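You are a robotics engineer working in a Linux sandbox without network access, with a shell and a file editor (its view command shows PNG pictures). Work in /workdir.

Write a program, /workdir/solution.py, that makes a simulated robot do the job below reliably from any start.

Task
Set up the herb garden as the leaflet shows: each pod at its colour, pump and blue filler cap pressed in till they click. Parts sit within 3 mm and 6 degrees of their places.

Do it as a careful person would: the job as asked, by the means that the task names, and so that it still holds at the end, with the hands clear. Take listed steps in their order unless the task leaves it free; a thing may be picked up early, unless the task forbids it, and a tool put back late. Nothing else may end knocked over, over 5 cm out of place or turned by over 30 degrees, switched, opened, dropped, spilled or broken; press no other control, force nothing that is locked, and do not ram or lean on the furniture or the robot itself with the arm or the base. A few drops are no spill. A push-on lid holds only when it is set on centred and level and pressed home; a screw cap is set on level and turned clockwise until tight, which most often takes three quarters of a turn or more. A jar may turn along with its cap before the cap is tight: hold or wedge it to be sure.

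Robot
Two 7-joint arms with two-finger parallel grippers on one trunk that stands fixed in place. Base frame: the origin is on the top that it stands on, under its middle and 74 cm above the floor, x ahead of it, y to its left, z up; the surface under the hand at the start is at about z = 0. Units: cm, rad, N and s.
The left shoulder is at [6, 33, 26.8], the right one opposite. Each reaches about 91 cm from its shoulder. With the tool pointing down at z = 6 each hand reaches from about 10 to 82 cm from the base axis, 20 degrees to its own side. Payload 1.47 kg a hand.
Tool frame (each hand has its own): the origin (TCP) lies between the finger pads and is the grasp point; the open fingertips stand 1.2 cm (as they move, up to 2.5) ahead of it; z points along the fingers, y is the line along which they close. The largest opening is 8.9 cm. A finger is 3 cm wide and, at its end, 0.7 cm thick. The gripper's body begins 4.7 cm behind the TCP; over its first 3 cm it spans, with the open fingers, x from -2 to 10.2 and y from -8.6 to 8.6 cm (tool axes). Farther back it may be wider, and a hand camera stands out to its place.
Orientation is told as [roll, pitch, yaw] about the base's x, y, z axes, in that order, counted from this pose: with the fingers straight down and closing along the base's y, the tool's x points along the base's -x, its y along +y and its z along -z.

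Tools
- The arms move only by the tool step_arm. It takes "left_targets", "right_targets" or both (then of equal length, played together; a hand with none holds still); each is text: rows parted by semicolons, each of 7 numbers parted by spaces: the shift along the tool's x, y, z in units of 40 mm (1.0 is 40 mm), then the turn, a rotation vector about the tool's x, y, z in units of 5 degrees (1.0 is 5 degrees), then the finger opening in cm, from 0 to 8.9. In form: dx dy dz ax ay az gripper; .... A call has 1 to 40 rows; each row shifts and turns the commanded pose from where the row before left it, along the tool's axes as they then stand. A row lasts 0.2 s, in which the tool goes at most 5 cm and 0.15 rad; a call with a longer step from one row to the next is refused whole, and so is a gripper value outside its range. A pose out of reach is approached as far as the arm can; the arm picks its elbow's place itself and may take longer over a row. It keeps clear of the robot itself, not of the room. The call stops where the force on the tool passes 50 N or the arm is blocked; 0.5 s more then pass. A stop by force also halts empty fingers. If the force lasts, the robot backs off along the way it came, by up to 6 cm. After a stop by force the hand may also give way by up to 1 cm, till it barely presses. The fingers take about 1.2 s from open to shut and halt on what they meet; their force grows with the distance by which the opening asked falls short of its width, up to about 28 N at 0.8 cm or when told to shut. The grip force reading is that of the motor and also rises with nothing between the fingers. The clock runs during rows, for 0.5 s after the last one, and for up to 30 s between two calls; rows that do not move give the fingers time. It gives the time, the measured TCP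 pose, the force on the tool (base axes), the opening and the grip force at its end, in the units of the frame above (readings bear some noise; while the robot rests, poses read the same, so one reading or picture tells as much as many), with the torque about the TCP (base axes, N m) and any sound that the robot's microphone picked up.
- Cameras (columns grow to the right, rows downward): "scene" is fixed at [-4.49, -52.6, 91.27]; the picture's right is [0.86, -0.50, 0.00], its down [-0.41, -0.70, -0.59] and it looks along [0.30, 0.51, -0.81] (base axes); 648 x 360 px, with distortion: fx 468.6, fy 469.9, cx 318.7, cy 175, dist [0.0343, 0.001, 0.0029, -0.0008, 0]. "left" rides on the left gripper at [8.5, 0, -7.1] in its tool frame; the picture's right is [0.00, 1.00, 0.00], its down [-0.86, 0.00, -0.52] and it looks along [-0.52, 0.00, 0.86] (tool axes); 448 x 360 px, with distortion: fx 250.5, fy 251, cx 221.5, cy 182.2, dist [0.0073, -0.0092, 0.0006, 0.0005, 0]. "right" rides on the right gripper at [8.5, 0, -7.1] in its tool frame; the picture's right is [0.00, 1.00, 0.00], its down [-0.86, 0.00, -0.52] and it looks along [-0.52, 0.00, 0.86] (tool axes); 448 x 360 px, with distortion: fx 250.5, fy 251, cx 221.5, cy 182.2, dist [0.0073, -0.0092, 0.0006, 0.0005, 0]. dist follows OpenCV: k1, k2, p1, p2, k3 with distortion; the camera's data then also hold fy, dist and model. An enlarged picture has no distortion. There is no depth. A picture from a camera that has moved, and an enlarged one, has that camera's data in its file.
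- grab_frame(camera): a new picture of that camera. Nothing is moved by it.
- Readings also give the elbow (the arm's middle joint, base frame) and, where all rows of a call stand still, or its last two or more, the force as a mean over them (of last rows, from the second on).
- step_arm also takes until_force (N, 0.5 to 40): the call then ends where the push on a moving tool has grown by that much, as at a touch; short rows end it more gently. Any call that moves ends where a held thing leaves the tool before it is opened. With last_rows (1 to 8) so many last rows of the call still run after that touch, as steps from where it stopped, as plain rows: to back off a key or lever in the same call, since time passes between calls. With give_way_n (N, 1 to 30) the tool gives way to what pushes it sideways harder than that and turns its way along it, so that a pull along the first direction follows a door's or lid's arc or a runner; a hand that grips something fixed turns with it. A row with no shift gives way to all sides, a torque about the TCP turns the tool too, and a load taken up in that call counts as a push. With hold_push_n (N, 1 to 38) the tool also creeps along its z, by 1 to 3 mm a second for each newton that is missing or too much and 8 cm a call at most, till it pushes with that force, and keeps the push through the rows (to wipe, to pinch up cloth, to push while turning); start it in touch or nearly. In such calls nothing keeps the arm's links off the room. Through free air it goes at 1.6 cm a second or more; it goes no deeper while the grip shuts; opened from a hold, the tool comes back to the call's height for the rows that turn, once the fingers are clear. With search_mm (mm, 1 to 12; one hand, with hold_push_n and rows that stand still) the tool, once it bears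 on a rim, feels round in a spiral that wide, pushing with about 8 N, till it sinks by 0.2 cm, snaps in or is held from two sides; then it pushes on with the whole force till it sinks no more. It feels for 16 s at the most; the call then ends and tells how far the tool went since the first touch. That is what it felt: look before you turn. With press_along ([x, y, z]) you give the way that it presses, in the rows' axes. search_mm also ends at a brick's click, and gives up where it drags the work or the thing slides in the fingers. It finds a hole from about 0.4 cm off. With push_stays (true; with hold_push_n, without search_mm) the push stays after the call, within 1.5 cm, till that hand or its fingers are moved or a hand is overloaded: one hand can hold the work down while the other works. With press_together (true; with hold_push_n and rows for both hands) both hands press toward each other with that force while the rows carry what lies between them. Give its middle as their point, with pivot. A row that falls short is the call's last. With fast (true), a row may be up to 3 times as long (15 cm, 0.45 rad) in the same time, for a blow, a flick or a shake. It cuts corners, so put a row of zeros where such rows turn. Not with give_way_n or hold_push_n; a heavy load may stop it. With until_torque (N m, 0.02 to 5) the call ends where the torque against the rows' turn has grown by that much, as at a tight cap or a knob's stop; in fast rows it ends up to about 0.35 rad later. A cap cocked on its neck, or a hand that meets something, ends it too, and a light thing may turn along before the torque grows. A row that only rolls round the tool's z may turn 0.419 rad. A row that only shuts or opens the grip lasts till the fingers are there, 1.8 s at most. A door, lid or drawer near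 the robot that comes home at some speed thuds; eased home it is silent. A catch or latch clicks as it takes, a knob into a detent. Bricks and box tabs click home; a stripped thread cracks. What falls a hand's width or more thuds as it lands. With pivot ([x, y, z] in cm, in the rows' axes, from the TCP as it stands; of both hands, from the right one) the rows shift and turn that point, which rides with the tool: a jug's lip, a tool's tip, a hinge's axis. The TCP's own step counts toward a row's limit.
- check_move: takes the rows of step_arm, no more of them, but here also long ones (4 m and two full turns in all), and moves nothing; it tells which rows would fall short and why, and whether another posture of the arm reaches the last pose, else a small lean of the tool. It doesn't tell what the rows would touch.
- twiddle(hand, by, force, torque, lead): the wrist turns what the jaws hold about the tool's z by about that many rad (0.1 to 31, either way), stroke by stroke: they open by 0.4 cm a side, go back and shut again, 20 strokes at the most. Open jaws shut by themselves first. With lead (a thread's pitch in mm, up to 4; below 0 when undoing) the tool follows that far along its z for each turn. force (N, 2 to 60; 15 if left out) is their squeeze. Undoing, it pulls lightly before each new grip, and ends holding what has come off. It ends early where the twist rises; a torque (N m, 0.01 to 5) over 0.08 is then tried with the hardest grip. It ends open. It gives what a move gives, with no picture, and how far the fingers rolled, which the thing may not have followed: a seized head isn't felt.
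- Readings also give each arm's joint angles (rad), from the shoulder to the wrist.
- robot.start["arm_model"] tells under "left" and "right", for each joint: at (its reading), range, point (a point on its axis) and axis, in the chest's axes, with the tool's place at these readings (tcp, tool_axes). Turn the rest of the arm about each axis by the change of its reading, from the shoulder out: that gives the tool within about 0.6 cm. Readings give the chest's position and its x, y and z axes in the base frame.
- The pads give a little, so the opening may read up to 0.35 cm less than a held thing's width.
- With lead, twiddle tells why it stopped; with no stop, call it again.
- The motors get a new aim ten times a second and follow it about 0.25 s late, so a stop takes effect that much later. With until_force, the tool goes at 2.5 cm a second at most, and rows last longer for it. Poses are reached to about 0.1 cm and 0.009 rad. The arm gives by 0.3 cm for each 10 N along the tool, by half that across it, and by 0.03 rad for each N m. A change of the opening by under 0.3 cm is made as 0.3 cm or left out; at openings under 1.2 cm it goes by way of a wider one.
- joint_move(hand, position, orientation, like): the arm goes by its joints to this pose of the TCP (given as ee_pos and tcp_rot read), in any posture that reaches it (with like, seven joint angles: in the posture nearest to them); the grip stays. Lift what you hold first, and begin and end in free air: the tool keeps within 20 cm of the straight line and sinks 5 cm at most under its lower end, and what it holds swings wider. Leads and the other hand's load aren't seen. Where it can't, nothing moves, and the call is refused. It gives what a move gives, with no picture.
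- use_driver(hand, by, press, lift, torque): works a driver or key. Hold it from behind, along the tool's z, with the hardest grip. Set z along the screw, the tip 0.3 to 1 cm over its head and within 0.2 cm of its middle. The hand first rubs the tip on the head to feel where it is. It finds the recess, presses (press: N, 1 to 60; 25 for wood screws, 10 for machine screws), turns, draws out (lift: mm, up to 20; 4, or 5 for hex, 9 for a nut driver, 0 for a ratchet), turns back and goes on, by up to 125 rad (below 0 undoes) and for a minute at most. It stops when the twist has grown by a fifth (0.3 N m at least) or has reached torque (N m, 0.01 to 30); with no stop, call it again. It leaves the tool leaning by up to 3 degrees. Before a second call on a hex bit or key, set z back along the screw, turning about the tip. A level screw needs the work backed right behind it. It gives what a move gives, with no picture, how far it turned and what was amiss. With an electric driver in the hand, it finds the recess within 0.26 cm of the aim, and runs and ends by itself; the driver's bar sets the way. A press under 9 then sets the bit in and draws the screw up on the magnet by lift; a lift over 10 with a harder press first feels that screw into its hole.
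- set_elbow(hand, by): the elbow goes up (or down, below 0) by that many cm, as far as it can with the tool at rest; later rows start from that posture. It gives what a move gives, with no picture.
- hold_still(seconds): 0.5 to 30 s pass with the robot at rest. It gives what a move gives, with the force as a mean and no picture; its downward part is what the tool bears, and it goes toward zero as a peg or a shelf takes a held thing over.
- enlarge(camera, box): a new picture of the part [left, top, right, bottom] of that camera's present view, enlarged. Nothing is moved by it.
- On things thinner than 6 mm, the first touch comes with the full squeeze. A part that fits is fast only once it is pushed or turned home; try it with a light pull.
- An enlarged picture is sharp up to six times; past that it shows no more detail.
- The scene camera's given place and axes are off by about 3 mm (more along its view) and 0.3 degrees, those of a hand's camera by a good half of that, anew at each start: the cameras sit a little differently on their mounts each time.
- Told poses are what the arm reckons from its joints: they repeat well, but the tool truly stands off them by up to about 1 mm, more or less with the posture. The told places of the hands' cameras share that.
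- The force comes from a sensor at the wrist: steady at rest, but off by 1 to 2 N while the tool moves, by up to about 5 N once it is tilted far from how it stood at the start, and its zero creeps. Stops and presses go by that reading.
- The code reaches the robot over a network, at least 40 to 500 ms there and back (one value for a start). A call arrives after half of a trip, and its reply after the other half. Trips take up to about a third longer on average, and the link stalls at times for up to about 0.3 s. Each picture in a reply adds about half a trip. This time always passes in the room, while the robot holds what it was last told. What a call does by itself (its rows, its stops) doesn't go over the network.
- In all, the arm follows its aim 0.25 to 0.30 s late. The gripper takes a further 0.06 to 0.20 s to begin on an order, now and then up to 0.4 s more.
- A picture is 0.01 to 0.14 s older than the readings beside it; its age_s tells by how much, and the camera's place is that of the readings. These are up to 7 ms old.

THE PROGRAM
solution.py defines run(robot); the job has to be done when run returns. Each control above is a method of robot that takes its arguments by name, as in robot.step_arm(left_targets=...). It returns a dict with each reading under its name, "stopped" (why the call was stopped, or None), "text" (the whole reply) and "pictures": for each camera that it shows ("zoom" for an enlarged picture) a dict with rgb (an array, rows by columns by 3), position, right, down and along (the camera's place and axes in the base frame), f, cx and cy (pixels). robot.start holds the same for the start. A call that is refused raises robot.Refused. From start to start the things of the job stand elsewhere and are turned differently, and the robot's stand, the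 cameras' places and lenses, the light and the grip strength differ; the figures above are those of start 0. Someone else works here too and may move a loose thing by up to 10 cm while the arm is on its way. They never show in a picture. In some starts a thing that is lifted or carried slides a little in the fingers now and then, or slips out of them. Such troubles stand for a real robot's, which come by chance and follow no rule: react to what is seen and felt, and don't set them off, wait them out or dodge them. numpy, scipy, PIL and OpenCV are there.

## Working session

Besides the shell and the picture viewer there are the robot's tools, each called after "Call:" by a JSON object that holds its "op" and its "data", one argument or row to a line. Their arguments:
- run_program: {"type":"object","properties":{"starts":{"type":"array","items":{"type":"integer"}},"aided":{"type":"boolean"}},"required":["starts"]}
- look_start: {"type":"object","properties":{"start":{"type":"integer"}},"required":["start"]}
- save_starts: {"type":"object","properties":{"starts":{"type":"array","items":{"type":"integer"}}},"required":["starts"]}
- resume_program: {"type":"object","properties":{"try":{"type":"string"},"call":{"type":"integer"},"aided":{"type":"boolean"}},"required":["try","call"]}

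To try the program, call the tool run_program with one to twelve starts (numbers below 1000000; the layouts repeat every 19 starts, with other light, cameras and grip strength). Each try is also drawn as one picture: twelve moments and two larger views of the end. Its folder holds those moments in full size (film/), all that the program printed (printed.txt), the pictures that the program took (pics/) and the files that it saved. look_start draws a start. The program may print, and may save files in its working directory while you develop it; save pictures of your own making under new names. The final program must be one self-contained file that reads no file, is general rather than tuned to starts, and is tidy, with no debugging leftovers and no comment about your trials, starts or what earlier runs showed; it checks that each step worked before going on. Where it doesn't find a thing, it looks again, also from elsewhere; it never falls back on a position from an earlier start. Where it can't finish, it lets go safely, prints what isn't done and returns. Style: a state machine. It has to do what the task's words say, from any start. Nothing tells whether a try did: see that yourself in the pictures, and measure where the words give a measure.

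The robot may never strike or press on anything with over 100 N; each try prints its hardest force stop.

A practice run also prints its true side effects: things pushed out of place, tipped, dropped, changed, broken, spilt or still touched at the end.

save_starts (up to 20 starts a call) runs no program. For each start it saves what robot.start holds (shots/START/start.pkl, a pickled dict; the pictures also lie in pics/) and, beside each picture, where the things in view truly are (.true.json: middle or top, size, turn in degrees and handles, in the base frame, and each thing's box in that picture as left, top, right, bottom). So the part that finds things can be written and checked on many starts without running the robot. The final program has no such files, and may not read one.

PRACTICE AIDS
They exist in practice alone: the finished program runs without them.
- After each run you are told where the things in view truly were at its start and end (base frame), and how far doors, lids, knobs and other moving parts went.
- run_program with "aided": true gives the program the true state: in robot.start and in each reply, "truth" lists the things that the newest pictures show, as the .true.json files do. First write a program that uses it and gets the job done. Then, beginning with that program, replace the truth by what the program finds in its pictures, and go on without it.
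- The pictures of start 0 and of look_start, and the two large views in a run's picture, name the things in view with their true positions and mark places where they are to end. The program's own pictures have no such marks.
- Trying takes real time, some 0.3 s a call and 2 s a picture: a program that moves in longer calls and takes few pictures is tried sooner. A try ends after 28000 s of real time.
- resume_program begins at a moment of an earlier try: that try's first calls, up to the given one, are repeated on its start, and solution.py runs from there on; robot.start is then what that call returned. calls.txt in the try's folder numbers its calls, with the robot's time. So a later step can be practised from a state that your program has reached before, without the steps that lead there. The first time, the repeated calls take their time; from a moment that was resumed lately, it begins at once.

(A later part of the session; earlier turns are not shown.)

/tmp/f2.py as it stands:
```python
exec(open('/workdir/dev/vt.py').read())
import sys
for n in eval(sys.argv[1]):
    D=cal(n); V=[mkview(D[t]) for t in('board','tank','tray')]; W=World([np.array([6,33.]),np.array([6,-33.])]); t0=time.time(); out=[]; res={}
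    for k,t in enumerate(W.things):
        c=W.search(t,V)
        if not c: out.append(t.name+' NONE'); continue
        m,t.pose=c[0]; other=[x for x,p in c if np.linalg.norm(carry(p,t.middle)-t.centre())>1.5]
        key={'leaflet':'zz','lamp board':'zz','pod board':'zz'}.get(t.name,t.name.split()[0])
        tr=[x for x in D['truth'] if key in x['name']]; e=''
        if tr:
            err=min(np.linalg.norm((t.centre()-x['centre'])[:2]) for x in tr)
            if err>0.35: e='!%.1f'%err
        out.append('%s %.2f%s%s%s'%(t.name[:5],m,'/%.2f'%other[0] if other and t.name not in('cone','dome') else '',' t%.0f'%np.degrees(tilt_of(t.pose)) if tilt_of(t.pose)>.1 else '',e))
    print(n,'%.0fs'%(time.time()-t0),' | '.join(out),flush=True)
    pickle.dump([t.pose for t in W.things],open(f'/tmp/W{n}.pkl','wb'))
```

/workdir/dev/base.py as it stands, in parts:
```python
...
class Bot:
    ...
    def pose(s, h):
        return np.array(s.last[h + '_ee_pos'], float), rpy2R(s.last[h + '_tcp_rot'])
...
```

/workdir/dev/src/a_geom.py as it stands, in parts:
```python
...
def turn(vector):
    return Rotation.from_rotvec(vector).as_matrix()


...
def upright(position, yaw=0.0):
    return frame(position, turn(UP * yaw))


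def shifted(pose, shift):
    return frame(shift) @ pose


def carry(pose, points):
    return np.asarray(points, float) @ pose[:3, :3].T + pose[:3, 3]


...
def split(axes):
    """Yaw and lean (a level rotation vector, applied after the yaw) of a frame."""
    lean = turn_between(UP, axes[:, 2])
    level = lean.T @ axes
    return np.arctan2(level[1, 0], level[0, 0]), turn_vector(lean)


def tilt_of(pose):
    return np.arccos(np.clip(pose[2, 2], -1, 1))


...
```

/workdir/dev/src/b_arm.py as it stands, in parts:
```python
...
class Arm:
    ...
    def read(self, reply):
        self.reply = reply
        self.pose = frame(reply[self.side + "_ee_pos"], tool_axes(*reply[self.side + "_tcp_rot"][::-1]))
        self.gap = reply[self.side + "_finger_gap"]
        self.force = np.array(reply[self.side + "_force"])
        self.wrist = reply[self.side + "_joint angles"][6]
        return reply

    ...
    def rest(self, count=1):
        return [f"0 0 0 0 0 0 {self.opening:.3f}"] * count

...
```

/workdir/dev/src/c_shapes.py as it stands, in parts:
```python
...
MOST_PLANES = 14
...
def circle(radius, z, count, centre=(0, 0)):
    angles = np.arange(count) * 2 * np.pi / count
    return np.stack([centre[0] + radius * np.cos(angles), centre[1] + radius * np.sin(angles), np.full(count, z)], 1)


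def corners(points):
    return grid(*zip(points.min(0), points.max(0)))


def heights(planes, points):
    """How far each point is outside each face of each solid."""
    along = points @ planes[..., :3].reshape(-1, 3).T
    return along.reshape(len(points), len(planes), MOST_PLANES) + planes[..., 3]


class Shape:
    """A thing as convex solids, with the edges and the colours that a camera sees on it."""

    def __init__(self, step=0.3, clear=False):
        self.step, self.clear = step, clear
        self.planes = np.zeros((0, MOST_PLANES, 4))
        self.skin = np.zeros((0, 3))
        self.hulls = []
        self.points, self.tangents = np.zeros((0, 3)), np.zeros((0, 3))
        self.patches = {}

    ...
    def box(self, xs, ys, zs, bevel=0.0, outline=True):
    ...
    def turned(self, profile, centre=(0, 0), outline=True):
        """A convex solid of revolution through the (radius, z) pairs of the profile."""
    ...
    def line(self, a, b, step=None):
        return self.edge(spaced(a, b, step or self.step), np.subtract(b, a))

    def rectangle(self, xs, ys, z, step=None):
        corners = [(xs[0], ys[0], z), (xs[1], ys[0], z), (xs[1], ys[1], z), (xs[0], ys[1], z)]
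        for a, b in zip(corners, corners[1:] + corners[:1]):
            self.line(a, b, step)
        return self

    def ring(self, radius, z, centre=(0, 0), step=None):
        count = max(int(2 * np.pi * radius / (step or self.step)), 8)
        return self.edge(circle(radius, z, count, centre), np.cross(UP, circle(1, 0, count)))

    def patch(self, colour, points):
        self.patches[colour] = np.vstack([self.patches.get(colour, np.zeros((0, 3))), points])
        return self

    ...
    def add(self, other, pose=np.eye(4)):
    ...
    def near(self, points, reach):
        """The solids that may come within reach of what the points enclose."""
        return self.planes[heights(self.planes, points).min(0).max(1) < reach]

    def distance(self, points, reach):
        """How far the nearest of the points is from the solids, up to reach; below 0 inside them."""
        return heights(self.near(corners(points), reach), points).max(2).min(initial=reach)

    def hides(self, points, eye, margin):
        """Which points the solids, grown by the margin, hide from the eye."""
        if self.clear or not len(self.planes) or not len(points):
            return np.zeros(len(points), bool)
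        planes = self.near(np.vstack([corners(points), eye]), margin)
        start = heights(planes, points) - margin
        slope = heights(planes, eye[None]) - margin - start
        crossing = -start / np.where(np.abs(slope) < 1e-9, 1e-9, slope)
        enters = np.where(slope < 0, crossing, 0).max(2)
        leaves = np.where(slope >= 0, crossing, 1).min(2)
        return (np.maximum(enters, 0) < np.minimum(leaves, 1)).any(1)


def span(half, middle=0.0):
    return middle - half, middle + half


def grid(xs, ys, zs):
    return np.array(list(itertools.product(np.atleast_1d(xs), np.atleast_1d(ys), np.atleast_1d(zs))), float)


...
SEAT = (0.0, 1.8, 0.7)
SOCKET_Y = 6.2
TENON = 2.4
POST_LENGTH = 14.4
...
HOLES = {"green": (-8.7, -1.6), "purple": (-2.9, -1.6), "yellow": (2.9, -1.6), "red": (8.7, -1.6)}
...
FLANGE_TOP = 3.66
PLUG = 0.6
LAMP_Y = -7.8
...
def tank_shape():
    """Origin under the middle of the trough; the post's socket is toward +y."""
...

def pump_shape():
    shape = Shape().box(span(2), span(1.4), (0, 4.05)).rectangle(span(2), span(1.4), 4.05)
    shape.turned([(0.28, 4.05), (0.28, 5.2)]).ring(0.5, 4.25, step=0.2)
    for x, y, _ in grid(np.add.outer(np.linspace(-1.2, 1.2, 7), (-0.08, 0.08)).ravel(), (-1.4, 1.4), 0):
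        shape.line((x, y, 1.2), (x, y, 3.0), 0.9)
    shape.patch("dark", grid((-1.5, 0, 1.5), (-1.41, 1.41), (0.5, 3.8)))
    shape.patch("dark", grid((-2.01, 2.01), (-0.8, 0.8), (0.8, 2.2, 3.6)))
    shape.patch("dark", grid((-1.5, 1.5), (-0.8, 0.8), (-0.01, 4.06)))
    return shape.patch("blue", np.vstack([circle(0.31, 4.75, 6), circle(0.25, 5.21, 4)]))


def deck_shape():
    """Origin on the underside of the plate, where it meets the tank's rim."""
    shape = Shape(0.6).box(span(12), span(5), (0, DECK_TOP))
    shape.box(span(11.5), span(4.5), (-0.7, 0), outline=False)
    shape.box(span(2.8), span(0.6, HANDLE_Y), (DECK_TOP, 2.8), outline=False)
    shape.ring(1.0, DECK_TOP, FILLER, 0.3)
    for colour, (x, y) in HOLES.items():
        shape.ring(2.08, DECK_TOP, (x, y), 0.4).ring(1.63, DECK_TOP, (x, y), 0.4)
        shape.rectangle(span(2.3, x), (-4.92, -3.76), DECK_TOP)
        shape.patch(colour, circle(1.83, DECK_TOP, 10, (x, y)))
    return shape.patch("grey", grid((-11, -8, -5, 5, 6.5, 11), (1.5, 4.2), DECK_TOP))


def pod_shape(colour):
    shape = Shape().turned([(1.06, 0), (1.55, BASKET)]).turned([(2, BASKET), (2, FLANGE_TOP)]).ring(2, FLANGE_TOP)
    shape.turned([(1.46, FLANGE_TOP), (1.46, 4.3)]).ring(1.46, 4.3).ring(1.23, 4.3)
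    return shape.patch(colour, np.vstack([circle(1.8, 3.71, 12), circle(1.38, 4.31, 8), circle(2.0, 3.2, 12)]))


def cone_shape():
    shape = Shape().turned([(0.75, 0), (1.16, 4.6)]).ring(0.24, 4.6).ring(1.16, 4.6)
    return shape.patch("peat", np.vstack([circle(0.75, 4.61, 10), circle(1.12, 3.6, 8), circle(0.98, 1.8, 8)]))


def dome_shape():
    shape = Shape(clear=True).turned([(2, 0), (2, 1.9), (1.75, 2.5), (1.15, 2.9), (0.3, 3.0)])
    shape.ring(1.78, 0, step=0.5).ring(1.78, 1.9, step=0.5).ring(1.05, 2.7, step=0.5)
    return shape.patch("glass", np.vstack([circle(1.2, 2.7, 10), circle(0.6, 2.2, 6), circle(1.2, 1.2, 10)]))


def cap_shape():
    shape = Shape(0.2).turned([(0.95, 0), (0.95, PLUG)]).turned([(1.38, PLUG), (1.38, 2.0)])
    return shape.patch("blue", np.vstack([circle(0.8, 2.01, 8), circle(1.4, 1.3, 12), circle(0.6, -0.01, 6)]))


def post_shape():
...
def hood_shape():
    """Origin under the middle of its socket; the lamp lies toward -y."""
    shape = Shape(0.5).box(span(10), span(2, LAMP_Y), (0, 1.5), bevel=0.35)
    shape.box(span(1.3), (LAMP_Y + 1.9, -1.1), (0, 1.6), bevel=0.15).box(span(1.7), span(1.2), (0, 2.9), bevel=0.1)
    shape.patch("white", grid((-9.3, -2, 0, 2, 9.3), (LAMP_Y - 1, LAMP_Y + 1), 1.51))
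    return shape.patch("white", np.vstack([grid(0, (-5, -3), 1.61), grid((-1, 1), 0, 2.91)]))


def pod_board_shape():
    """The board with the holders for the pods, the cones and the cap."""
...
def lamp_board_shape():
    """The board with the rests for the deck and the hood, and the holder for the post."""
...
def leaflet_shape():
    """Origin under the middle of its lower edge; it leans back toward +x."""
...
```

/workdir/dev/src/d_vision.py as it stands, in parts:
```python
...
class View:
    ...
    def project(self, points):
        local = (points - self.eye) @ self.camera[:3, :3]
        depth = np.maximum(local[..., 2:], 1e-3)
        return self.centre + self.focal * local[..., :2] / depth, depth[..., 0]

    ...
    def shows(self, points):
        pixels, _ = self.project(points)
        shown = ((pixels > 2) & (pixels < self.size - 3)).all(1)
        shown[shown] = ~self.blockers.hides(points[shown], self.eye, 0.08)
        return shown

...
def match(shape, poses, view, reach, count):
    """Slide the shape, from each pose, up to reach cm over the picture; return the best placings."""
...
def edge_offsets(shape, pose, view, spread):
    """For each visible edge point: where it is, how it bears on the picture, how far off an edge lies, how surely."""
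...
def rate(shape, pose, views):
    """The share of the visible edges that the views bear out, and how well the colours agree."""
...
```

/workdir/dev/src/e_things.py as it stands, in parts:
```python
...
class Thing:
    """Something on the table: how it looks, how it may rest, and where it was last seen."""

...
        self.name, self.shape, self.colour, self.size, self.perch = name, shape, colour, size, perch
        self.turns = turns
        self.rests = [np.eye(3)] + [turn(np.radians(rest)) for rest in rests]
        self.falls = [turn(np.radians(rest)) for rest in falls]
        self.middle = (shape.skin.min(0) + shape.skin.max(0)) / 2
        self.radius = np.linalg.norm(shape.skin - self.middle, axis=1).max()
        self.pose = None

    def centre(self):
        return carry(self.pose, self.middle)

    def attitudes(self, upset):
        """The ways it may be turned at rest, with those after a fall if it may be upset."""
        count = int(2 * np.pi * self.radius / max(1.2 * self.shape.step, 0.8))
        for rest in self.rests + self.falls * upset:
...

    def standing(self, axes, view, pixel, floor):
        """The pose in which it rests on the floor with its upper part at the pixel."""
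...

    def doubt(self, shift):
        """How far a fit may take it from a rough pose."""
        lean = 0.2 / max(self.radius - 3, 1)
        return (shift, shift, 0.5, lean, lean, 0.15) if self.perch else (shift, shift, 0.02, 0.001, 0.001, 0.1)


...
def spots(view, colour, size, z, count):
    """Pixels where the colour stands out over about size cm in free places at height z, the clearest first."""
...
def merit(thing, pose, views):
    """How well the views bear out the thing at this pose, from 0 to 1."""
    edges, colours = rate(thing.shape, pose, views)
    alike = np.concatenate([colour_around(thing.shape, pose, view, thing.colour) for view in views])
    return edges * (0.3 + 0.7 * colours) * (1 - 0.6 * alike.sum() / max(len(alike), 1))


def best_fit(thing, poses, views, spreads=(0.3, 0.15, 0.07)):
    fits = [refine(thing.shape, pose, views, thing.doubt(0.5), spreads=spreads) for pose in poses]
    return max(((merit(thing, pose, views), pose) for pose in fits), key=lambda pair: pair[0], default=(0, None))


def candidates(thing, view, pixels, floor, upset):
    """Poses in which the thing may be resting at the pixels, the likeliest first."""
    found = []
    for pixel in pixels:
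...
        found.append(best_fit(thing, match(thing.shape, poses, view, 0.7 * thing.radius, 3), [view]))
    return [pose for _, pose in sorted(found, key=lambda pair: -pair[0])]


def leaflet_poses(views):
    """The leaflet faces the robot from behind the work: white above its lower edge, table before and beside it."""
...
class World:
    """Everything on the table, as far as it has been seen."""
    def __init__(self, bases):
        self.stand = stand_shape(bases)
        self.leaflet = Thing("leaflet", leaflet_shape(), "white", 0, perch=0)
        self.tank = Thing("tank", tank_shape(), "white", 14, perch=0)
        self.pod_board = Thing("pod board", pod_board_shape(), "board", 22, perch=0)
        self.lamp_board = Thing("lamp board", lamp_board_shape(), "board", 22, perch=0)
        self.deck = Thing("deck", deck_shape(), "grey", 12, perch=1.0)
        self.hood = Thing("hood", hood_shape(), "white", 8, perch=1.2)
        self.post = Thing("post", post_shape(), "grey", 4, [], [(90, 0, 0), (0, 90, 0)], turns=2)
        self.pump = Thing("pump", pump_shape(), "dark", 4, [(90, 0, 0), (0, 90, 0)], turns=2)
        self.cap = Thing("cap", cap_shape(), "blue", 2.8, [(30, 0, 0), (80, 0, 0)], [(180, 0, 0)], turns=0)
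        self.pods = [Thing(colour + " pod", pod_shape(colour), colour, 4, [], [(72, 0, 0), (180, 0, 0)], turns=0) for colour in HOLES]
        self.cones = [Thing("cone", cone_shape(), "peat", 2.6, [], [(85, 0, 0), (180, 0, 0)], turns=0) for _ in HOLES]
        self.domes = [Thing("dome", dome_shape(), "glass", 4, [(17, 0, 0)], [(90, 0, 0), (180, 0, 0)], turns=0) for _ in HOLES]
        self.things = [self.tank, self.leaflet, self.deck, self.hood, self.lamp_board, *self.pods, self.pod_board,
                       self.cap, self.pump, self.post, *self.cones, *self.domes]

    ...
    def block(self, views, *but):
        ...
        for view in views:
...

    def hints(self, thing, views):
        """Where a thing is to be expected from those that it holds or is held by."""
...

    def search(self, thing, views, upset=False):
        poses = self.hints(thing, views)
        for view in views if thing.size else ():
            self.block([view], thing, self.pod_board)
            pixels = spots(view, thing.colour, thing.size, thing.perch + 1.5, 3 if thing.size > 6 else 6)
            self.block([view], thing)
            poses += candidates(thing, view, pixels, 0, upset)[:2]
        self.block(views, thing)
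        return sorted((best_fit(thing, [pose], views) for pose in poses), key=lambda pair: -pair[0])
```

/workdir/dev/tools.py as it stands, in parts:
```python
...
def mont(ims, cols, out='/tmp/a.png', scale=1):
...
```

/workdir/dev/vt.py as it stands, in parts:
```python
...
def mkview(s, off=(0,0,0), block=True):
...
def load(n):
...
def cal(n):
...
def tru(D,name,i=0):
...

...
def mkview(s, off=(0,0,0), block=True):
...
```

View /tmp/a.png

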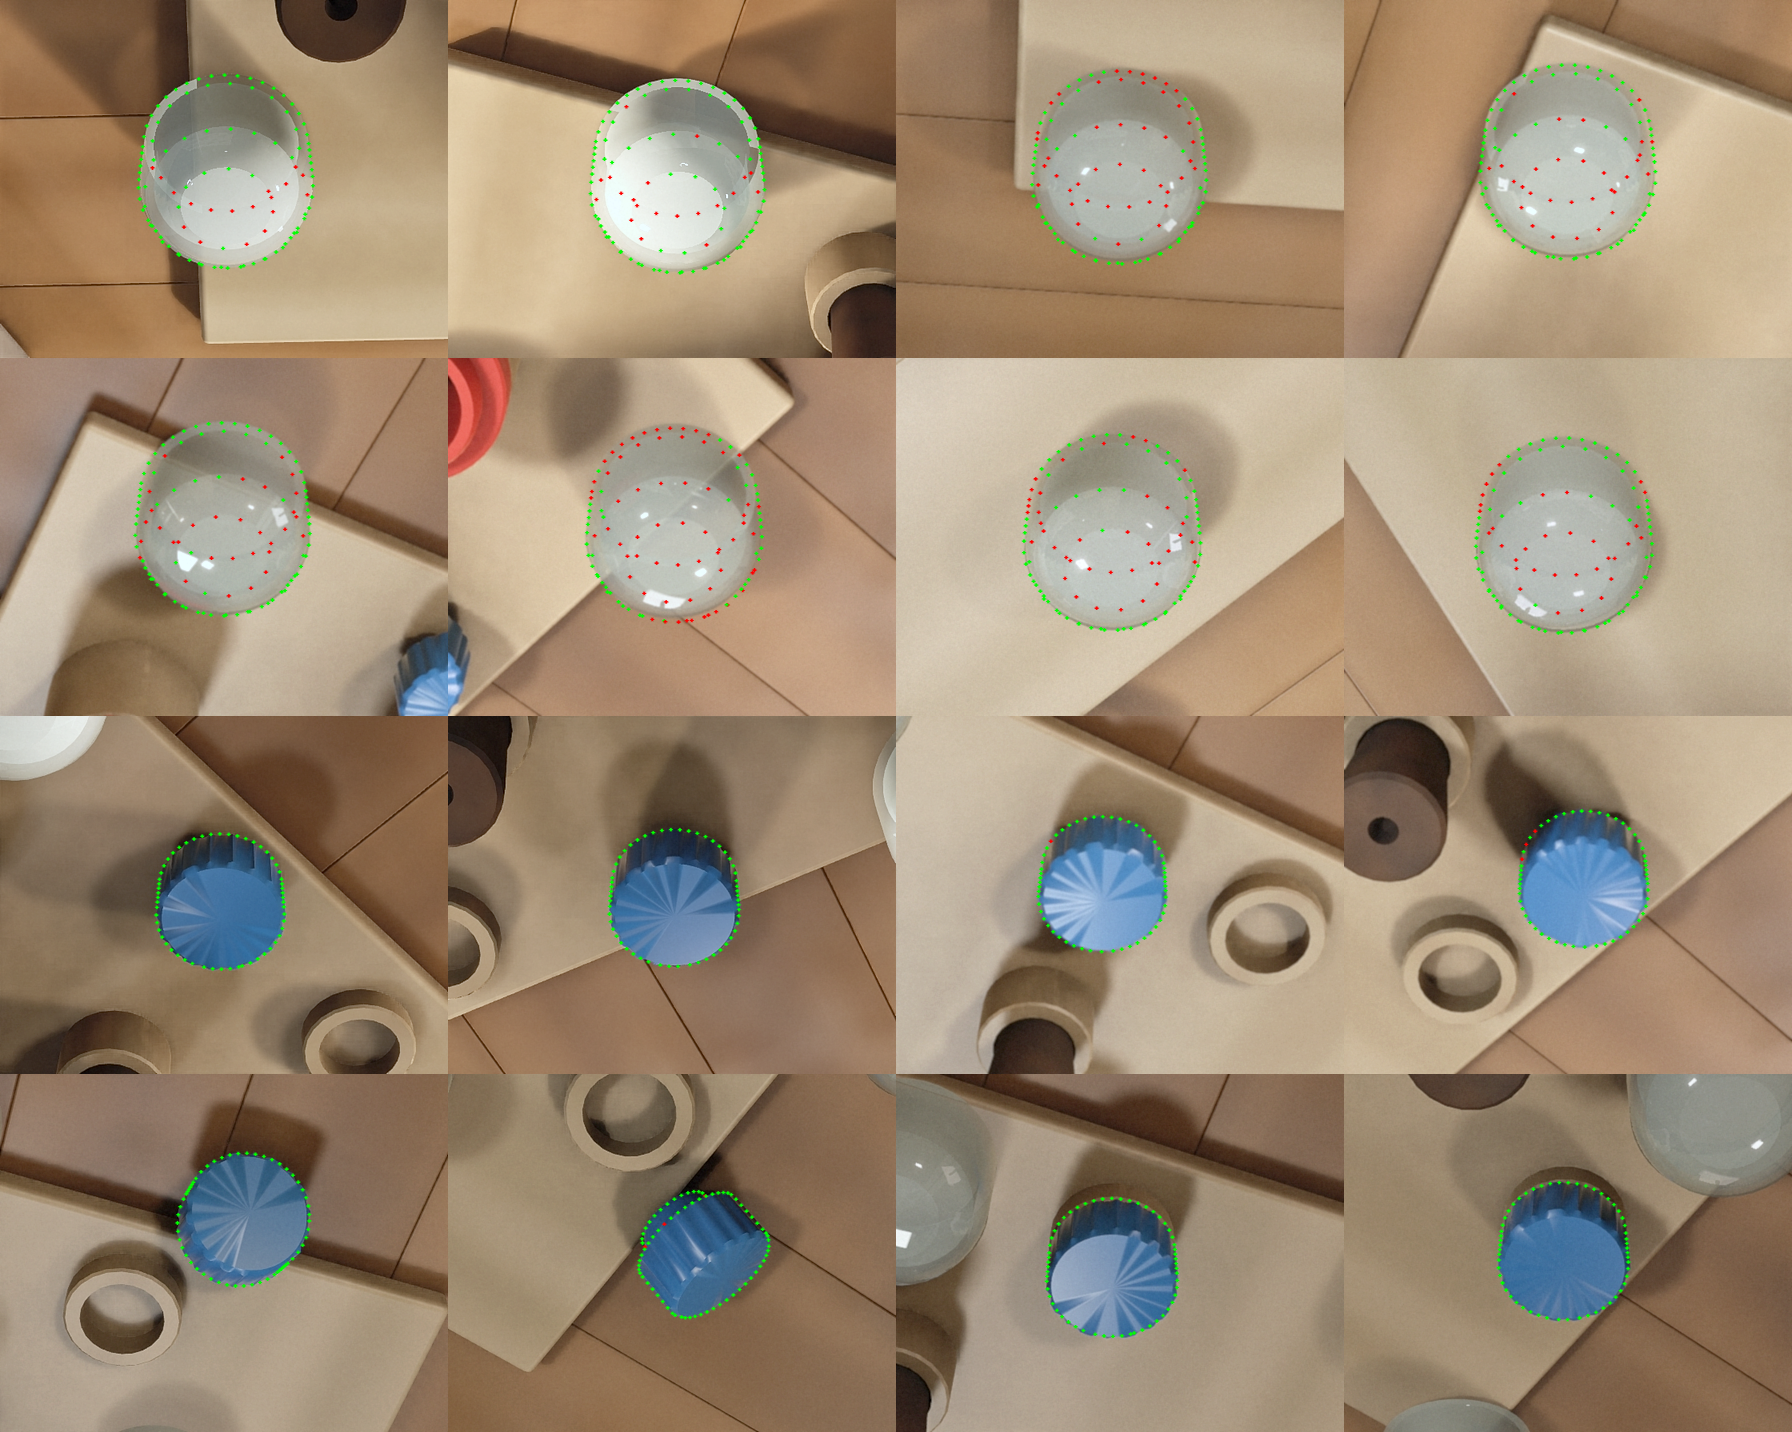

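```bash
cd /workdir/dev; python - <<'E'
s=open('src/c_shapes.py').read()
s=s.replace('''    shape = Shape(clear=True).turned([(2, 0), (2, 1.9), (1.75, 2.5), (1.15, 2.9), (0.3, 3.0)])
    shape.ring(1.78, 0, step=0.5).ring(1.78, 1.9, step=0.5).ring(1.05, 2.7, step=0.5)
''','''    shape = Shape(clear=True).turned([(1.97, 0), (1.97, 1.8), (1.67, 2.5), (1.15, 2.9), (0.3, 3.0)])
    shape.ring(1.74, 0, step=0.5).ring(1.8, 2.27, step=0.5)
''')
s=s.replace('''Shape(0.2).turned([(0.95, 0), (0.95, PLUG)]).turned([(1.38, PLUG), (1.38, 2.0)])
    return shape.patch("blue", np.vstack([circle(0.8, 2.01, 8), circle(1.4, 1.3, 12)''','''Shape(0.2).turned([(0.94, 0), (0.94, PLUG)]).turned([(1.41, PLUG), (1.41, 1.8), (1.35, 1.92)]).ring(1.36, 1.92, step=0.4)
    return shape.patch("blue", np.vstack([circle(0.8, 1.93, 8), circle(1.42, 1.3, 12)''').replace("PLUG = 0.6","PLUG = 0.58")
old=s[s.index("def heights(planes"):s.index("class Shape:")]
new='''def heights(planes, points):
    """How far the points are outside the solids' faces: an array of faces by solids by points."""
    faces = planes.transpose(1, 0, 2).reshape(-1, 4).astype(np.float32)
    return (faces[:, :3] @ points.T.astype(np.float32) + faces[:, 3:]).reshape(MOST_PLANES, len(planes), len(points))


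'''
s=s.replace(old,new)
s=s.replace("heights(self.planes, points).min(0).max(1) < reach]","heights(self.planes, points).min(2).max(0) < reach]").replace("points).max(2).min(initial=reach)","points).max(0).min(initial=reach)")
s=s.replace('''        planes = self.near(np.vstack([corners(points), eye]), margin)
''','''        planes = self.near(np.vstack([corners(points), eye]), margin) if len(self.planes) > 8 else self.planes
''')
s=s.replace('''        crossing = -start / np.where(np.abs(slope) < 1e-9, 1e-9, slope)
        enters = np.where(slope < 0, crossing, 0).max(2)
        leaves = np.where(slope >= 0, crossing, 1).min(2)
        return (np.maximum(enters, 0) < np.minimum(leaves, 1)).any(1)
''','''        crossing = -start / np.where(slope == 0, 1e-9, slope)
        enters = np.where(slope < 0, crossing, 0).max(0, initial=0)
        leaves = np.where(slope >= 0, crossing, 1).min(0, initial=1)
        return (enters < leaves).any(0)
''')
open('src/c_shapes.py','w').write(s)
s=open('src/e_things.py').read()
s=s.replace('''        poses = [thing.standing(axes, view, pixel, floor) for axes in thing.attitudes(upset)]
        found.append(best_fit(thing, match(thing.shape, poses, view, 0.7 * thing.radius, 3), [view]))
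''','''        poses = [thing.standing(axes, view, pixel, floor) for axes in thing.attitudes(upset)]
        poses = match(thing.shape, poses, view, 0.7 * thing.radius, 3)
        if thing.radius > 6:
            poses = match(thing.shape, [near for pose in poses for near in thing.turned_a_little(pose)], view, 3, 2)
        found.append(best_fit(thing, poses, [view]))
''')
s=s.replace('''    def doubt(self, shift):''','''    def turned_a_little(self, pose):
        middle = carry(pose, self.middle)
        return [upright(middle, yaw / self.radius) @ shifted(pose, -middle) for yaw in np.arange(-1.5, 1.6, 0.5)]

    def oddness(self, pose):
        """How far (rad) a pose is from every way in which the thing can rest."""
        return min(np.arccos(np.clip(np.abs(pose[2, :3]) @ np.abs(rest[2]), 0, 1)) if self.turns == 2
                   else abs(tilt_of(pose) - tilt_of(rest)) for rest in self.rests + self.falls)

    def doubt(self, shift):''')
s=s.replace('''    return edges * (0.3 + 0.7 * colours) * (1 - 0.6 * alike.sum() / max(len(alike), 1))
''','''    likely = np.interp(thing.oddness(pose), (0.3, 0.6), (1, 0.6))
    return edges * (0.3 + 0.7 * colours) * (1 - 0.6 * alike.sum() / max(len(alike), 1)) * likely
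''')
s=s.replace('''        poses = self.hints(thing, views)
''','''        hints = self.hints(thing, views)
        poses = hints + [match(thing.shape, [pose], view, 1.5, 1)[0] for pose in hints[:1] for view in views
                         if view.shows(carry(pose, [thing.middle]))[0]]
''').replace('''    def search(self, thing, views, upset=False):
''','''    def search(self, thing, views, upset=False):
        self.block(views, *self.things)
''')
open('src/e_things.py','w').write(s)
E
export OMP_NUM_THREADS=1 OPENBLAS_NUM_THREADS=1; sed -i 's/err>0.35/err>0.45/' /tmp/f2.py; python /tmp/f2.py "range(19,29)" > /tmp/l1 & python /tmp/f2.py "range(29,38)" >/tmp/l2; wait; cat /tmp/l1 /tmp/l2 | sed 's/0\././g; s/ | /|/g'
```

```text
19 17s tank .62/.14|leafl .61/.50|deck .73/.09|hood .46/.27|lamp  .40/.27|green .48|purpl .53|yello .56/.19|red p .40/.14|pod b .33/.14|cap .41 t12|pump .40/.22|post .54/.14|cone .46|cone .45|cone .48 t6|cone .45|dome .44 t14|dome .59 t15|dome .33|dome .32
20 18s tank .60/.11|leafl .59|deck .67/.15|hood .44/.12|lamp  .34/.23|green .41/.40|purpl .35/.07 t7|yello .51/.11|red p .45/.06|pod b .42/.08|cap .61/.18 t9|pump .56/.29|post .44/.35|cone .60|cone .56|cone .44|cone .26|dome .54 t19|dome .53|dome .53|dome .51
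21 17s tank .59/.10|leafl .63|deck .72/.10|hood .49/.12|lamp  .33/.30|green .51|purpl .51|yello .59/.31|red p .48/.36|pod b .18/.13|cap .63/.15 t14|pump .53/.26 t77|post .42/.20|cone .71 t6|cone .71|cone .69|cone .60|dome .59!.6|dome .56 t12|dome .43|dome .34
22 17s tank .57/.10|leafl .55|deck .73/.11|hood .59/.11|lamp  .40/.25|green .38 t9|purpl .39 t7|yello .43/.21|red p .38/.19|pod b .37/.11|cap .63/.16 t38|pump .40/.26 t82|post .48/.20|cone .56|cone .54 t7|cone .57|cone .54 t6|dome .63 t16|dome .50|dome .49 t8|dome .47 t14
23 17s tank .56/.10|leafl .42|deck .61/.08|hood .44/.15|lamp  .29/.23|green .44|purpl .54|yello .61/.20|red p .48/.13|pod b .41/.04|cap .65 t13|pump .28/.24 t91|post .38/.24|cone .67|cone .50|cone .55|cone .43|dome .61|dome .47 t16|dome .56 t14|dome .46 t14
24 16s tank .66/.24|leafl .80/.56|deck .67/.10|hood .53/.29|lamp  .38/.25|green .58|purpl .56|yello .60/.20|red p .54/.11|pod b .48/.12|cap .59/.10 t18|pump .65/.35|post .18/.12!21.0|cone .73|cone .66|cone .64|cone .60|dome .67 t12|dome .59 t15|dome .59 t6|dome .59
25 16s tank .28/.07!2.4|leafl .60|deck .61/.04|hood .49/.28|lamp  .26/.23|green .46|purpl .43|yello .51/.14|red p .49/.18 t6|pod b .38/.11|cap .77 t44|pump .47/.33 t86|post .44/.13|cone .61|cone .63|cone .61!.5|cone .55|dome .60!.5|dome .42 t14|dome .32|dome .32
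26 16s tank .54/.06|leafl .43/.15|deck .60/.09|hood .37/.17|lamp  .27/.24|green .51|purpl .55|yello .51/.13|red p .53/.14|pod b .52/.08|cap .80/.22 t65|pump .33/.30 t84|post .49/.15|cone .68|cone .67|cone .65!.5|cone .64|dome .53 t16|dome .47|dome .34|dome .28 t19
27 17s tank .38/.10|leafl .53/.27|deck .67/.04|hood .50/.28|lamp  .24/.23|green .47|purpl .53|yello .63/.17|red p .50/.16|pod b .12/.11|cap .72 t14|pump .26/.22 t94|post .36/.13|cone .67|cone .68|cone .59|cone .59|dome .56 t20|dome .58 t14!.5|dome .56 t20|dome .49 t12
28 17s tank .51/.10|leafl .66/.09|deck .69/.08|hood .27/.19!7.2|lamp  .21/.17|green .51|purpl .52 t13|yello .55/.12|red p .53/.06|pod b .33/.07|cap .74/.34|pump .38/.38 t93|post .11/.11!58.9|cone .74|cone .71 t7|cone .70|cone .28|dome .58|dome .56|dome .54|dome .19 t27!31.0
29 18s tank .68/.10|leafl .58/.52|deck .75/.06|hood .41/.16|lamp  .34/.31|green .45 t10|purpl .48|yello .58/.15|red p .55/.03|pod b .50/.05|cap .65|pump .44/.34 t97|post .58/.18|cone .76|cone .73|cone .70|cone .64|dome .55 t16|dome .51|dome .47|dome .45
30 17s tank .35/.09!2.4|leafl .41/.39|deck .74/.09|hood .47/.31|lamp  .39/.21|green .39|purpl .46|yello .48/.31 t6|red p .54/.34|pod b .37/.09|cap .82 t25|pump .37/.19 t94|post .47/.27|cone .65 t7|cone .58|cone .47 t6|cone .38|dome .62 t15|dome .61 t13|dome .48|dome .37
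31 17s tank .53/.08|leafl .45/.41|deck .59/.14|hood .49/.13|lamp  .32/.31|green .42 t9|purpl .51|yello .56/.18|red p .43/.11|pod b .14/.12|cap .69/.09 t33|pump .48/.32|post .19/.18 t8!13.9|cone .55|cone .54|cone .53|cone .50|dome .53 t14|dome .42|dome .31 t20|dome .26
32 17s tank .53/.07|leafl .52/.34|deck .65/.11|hood .45/.20|lamp  .35/.25|green .43|purpl .45|yello .44/.15|red p .56/.09|pod b .35/.10|cap .64/.20 t22|pump .59/.37|post .58/.13|cone .71|cone .51|cone .39 t9|cone .37|dome .62 t12!.5|dome .43|dome .40 t12|dome .37 t19
33 17s tank .67/.09|leafl .34|deck .70/.05|hood .53/.20|lamp  .33/.30|green .54|purpl .56|yello .57/.13|red p .56/.08|pod b .47/.09|cap .70/.12 t11|pump .55/.38 t85|post .55/.25|cone .68|cone .66!.6|cone .63|cone .60|dome .62 t13|dome .56|dome .55|dome .54
34 17s tank .56/.09|leafl .52/.48|deck .67/.08|hood .49/.17|lamp  .29/.20|green .47|purpl .53|yello .56/.19|red p .51/.13|pod b .46/.08|cap .66/.09 t16|pump .47/.39|post .51/.14|cone .77|cone .69|cone .69|cone .63|dome .65 t18|dome .58 t13|dome .43|dome .37
35 17s tank .55/.08|leafl .13/.05|deck .74/.13|hood .52/.11|lamp  .41/.24|green .44/.22|purpl .45/.22|yello .45/.11|red p .42/.12|pod b .37/.17|cap .62|pump .54/.22 t99|post .65/.23|cone .55|cone .55|cone .52 t7|cone .51|dome .56|dome .49 t18|dome .46|dome .45 t15
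36 17s tank .60/.33|leafl .69/.51|deck .67/.07|hood .43/.26|lamp  .31/.29|green .43/.06 t8|purpl .55|yello .52/.17|red p .47/.03|pod b .44/.14|cap .60/.37|pump .30/.23 t92|post .68/.15|cone .72|cone .71|cone .67|cone .66 t6|dome .52|dome .48|dome .41 t6|dome .40
37 16s tank .68/.08|leafl .70|deck .69/.12|hood .51/.14|lamp  .31/.29|green .39 t10|purpl .41|yello .49/.11|red p .46/.10|pod b .43/.06|cap .65/.13 t10|pump .25/.23 t102|post .52/.18|cone .67 t10!.5|cone .56|cone .51|cone .47|dome .51 t13|dome .50 t17|dome .39 t13|dome .30 t21
```

```bash
cd /workdir/dev; cat > /tmp/f5.py <<'E'
exec(open('/workdir/dev/vt.py').read())
import sys
ims=[]
for n,tag,name,at in eval(sys.argv[1]):
    D=cal(n); v=mkview(D[tag]); P=pickle.load(open(f'/tmp/W{n}.pkl','rb')); W=World([np.array([6,33.]),np.array([6,-33.])])
    for t,p in zip(W.things,P): t.pose=p
    t=[t for t in W.things if t.name==name][0]; W.block([v],t)
    c=t.centre() if at is None else carry(tru(D,at),[0,0,4]); h=int((t.radius+1.5)*11); u,w=v.project(c)[0].astype(int)
    k=320/(2*h); M=np.array([[k,0,-(u-h)*k],[0,k,-(w-h)*k]]); im=cv2.warpAffine((255*(v.rgb/255.)**.7).astype(np.uint8),M,(320,320),flags=cv2.INTER_CUBIC)
    pts,_,off,ww=edge_offsets(t.shape,t.pose,v,0.06)
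    if len(pts):
        for (a,b),x in zip(v.project(pts)[0]@M[:,:2].T+M[:,2],ww): cv2.circle(im,(int(round(a*16)),int(round(b*16))),14,(0,255,0) if x>0.4 else (255,0,0),-1,cv2.LINE_AA,4)
    cv2.putText(im,'%d %s %.2f %.2f'%(n,name,*rate(t.shape,t.pose,[v])),(3,16),0,0.5,(255,255,0),1); ims.append(im)
mont(ims,6)
E
python /tmp/f5.py "[(n,'tray','pump',None) for n in (23,26,27,28,36,37,19,22,29,30,34,25)]+[(24,'tray','post','post'),(31,'tray','post','post'),(28,'tray','hood','hood'),(29,'tray','post',None),(29,'tank','post',None),(35,'tank','leaflet',None)]"
```

```text
(no output)
```

View /tmp/a.png

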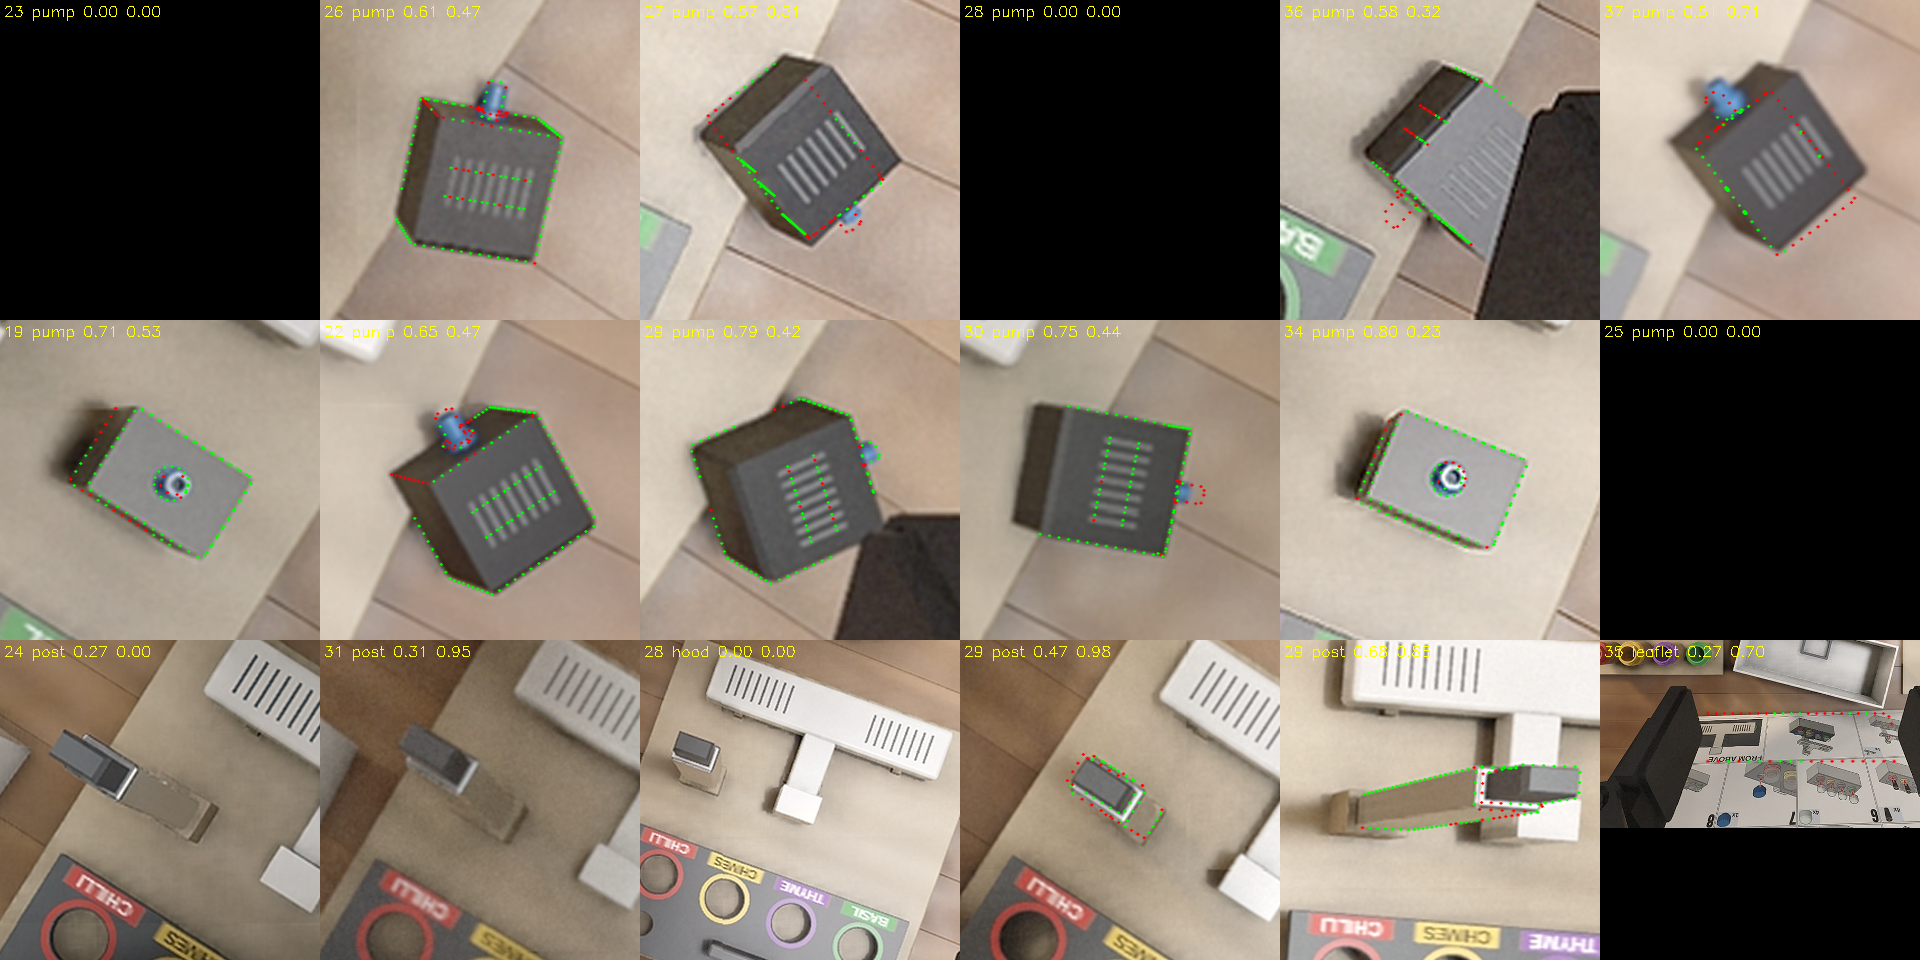

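```bash
cd /workdir/dev; python - <<'E'
s=open('src/c_shapes.py').read()
old=s[s.index("def pump_shape"):s.index("def deck_shape")]
new='''def pump_shape():
    shape = Shape().box(span(2), span(1.4), (0, PUMP_TOP), outline=False)
    shape.rectangle(span(2), span(1.4), 0).rectangle(span(2), span(1.4), PUMP_TOP)
    shape.turned([(0.28, PUMP_TOP), (0.28, 5.2)]).ring(0.5, 4.25, step=0.2)
    for x, y, _ in grid((-2, 2), (-1.4, 1.4), 0):
        shape.line((x, y, 0), (x, y, PUMP_TOP))
    for x, y, _ in grid(np.add.outer(np.linspace(-1.2, 1.2, 7), (-0.08, 0.08)).ravel(), (-1.4, 1.4), 0):
        shape.line((x, y, 1.2), (x, y, 3.0), 0.9)
    shape.patch("grey", grid((-1.6, 0, 1.6), (-1.41, 1.41), (0.5, 3.6)))
    shape.patch("grey", grid((-2.01, 2.01), (-0.8, 0.8), (0.8, 2.2, 3.6)))
    shape.patch("grey", grid((-1.5, 1.5), (-0.8, 0.8), (-0.01, PUMP_TOP + 0.01)))
    return shape.patch("blue", np.vstack([circle(0.29, 4.5, 6), circle(0.29, 4.9, 6), circle(0.4, 4.26, 6)]))


'''
s=s.replace(old,new).replace("SOCKET_Y = 6.2\n","PUMP_TOP = 4.05\nSOCKET_Y = 6.2\n")
open('src/c_shapes.py','w').write(s)
s=open('src/e_things.py').read()
s=s.replace('''    def __init__(self, name, shape, colour, size, rests=(), falls=(), turns=1, perch=0.6):
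        self.name, self.shape, self.colour, self.size, self.perch = name, shape, colour, size, perch
        self.turns = turns
        self.rests = [np.eye(3)] + [turn(np.radians(rest)) for rest in rests]
        self.falls = [turn(np.radians(rest)) for rest in falls]
''','''    def __init__(self, name, shape, cues, rests=(), falls=(), turns=1, perch=0.6):
        self.name, self.shape, self.cues, self.turns, self.perch = name, shape, cues, turns, perch
        self.rests, self.falls = ([Rotation.from_euler("xy", angles, degrees=True).as_matrix() for angles in group]
                                  for group in ([(0, 0), *rests], falls))
''')
s=s.replace("view, thing.colour) for view in views])","view, next(iter(thing.cues))) for view in views])")
s=s.replace('''def best_fit(thing, poses, views, spreads=(0.3, 0.15, 0.07)):
''','''def best_fit(thing, poses, views):
    spreads = (0.6, 0.3, 0.15, 0.07)[thing.radius < 10:]
''')
s=s.replace('''        poses = match(thing.shape, poses, view, 0.7 * thing.radius, 3)
        if thing.radius > 6:
            poses = match(thing.shape, [near for pose in poses for near in thing.turned_a_little(pose)], view, 3, 2)
''','''        poses = match(thing.shape, poses, view, 0.9 * thing.radius, 3)
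        if thing.radius > 6:
            poses = [match(thing.shape, thing.turned_a_little(pose), view, 3, 1)[0]
                     for pose in [*poses[:2], poses[0] @ upright((0, 0, 0), np.pi)]]
''')
old=s[s.index("        self.leaflet = Thing"):s.index("        self.things = [")]
new='''        self.leaflet = Thing("leaflet", leaflet_shape(), {"white": 0}, perch=0)
        self.tank = Thing("tank", tank_shape(), {"white": 14}, perch=0)
        self.pod_board = Thing("pod board", pod_board_shape(), {"board": 22}, perch=0)
        self.lamp_board = Thing("lamp board", lamp_board_shape(), {"board": 22}, perch=0)
        self.deck = Thing("deck", deck_shape(), {"grey": 12}, perch=1.0)
        self.hood = Thing("hood", hood_shape(), {"white": 9}, perch=1.2)
        self.post = Thing("post", post_shape(), {"grey": 4}, [], [(90, 0), (0, 90)], turns=2)
        self.pump = Thing("pump", pump_shape(), {"grey": 4.5, "blue": 1.2},
                          [(90, 0), (76, 0), (104, 0), (90, 14), (90, -14)], [(0, 90)], turns=2)
        self.cap = Thing("cap", cap_shape(), {"blue": 2.8}, [(45, 0), (90, 0)], [(180, 0)], turns=0)
        self.pods = [Thing(colour + " pod", pod_shape(colour), {colour: 4}, [], [(72, 0), (180, 0)], turns=0) for colour in HOLES]
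        self.cones = [Thing("cone", cone_shape(), {"peat": 2.6}, [], [(85, 0), (180, 0)], turns=0) for _ in HOLES]
        self.domes = [Thing("dome", dome_shape(), {"glass": 4}, [(17, 0)], [(90, 0), (180, 0)], turns=0) for _ in HOLES]
'''
s=s.replace(old,new)
i=s.index("    def search(self, thing, views, upset=False):")
s=s[:i]+'''    def search(self, thing, views, upset=False):
        self.block(views, thing)
        hints = self.hints(thing, views)
        hints += [match(thing.shape, [pose], view, 1.5, 1)[0] for pose in hints[:1] for view in views]
        score, pose = best_fit(thing, hints, views)
        found = [(1.3 * score, pose)] if hints else []
        for view in views:
            self.block([view], thing, self.pod_board)
            pixels = [pixel for colour, size in thing.cues.items() if size
                      for pixel in spots(view, colour, size, thing.perch + 1.5, 4 if size > 6 else 5)]
            self.block([view], thing)
            found += [best_fit(thing, [pose], views) for pose in candidates(thing, view, pixels, 0, upset)[:2]]
        return sorted(found, key=lambda pair: -pair[0])
'''
open('src/e_things.py','w').write(s)
E
cat > /tmp/f2.py <<'E'
exec(open('/workdir/dev/vt.py').read())
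import sys
for n in eval(sys.argv[1]):
    D=cal(n); V=[mkview(D[t]) for t in('board','tank','tray')]; W=World([np.array([6,33.]),np.array([6,-33.])]); t0=time.time(); out=[]; res={}
    for k,t in enumerate(W.things):
        c=W.search(t,V)
        if not c: out.append(t.name+' NONE'); continue
        m,t.pose=c[0]; other=[x for x,p in c if np.linalg.norm(carry(p,t.middle)-t.centre())>1.5]
        key={'leaflet':'zz','lamp board':'zz','pod board':'zz'}.get(t.name,t.name.split()[0])
        tr=[x for x in D['truth'] if key in x['name']]; e=''
        if tr:
            err=min(np.linalg.norm((t.centre()-x['centre'])[:2]) for x in tr)
            if err>0.7: e='!%.1f'%err
        if t.name=='pump' and t.centre()[1]<30 or t.name=='cap' and t.centre()[1]>-20: e='!%s'%t.centre()
        close=other and t.name not in('cone','dome','leaflet','lamp board','pod board') and other[0]>.75*m
        if e or m<.3 or close: out.append('%s %.2f%s%s%s'%(t.name[:5],m,'/%.2f'%other[0] if close else '',' t%.0f'%np.degrees(tilt_of(t.pose)) if tilt_of(t.pose)>.1 else '',e))
    print(n,'%.0fs'%(time.time()-t0),' | '.join(out),flush=True)
    pickle.dump([t.pose for t in W.things],open(f'/tmp/W{n}.pkl','wb'))
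E
export OMP_NUM_THREADS=1 OPENBLAS_NUM_THREADS=1; python /tmp/f2.py "range(19,29)" > /tmp/l1 & python /tmp/f2.py "range(29,38)" >/tmp/l2; wait; cat /tmp/l1 /tmp/l2;  python /tmp/f5.py "[(n,'tray','pump',None) for n in range(20,38)]"
```

```text
Traceback (most recent call last):
  File "/tmp/f2.py", line 6, in <module>
    c=W.search(t,V)
  File "<string>", line 160, in search
  File "<string>", line 75, in best_fit
TypeError: slice indices must be integers or None or have an __index__ method
Traceback (most recent call last):
  File "/tmp/f2.py", line 6, in <module>
    c=W.search(t,V)
  File "<string>", line 160, in search
  File "<string>", line 75, in best_fit
TypeError: slice indices must be integers or None or have an __index__ method
```

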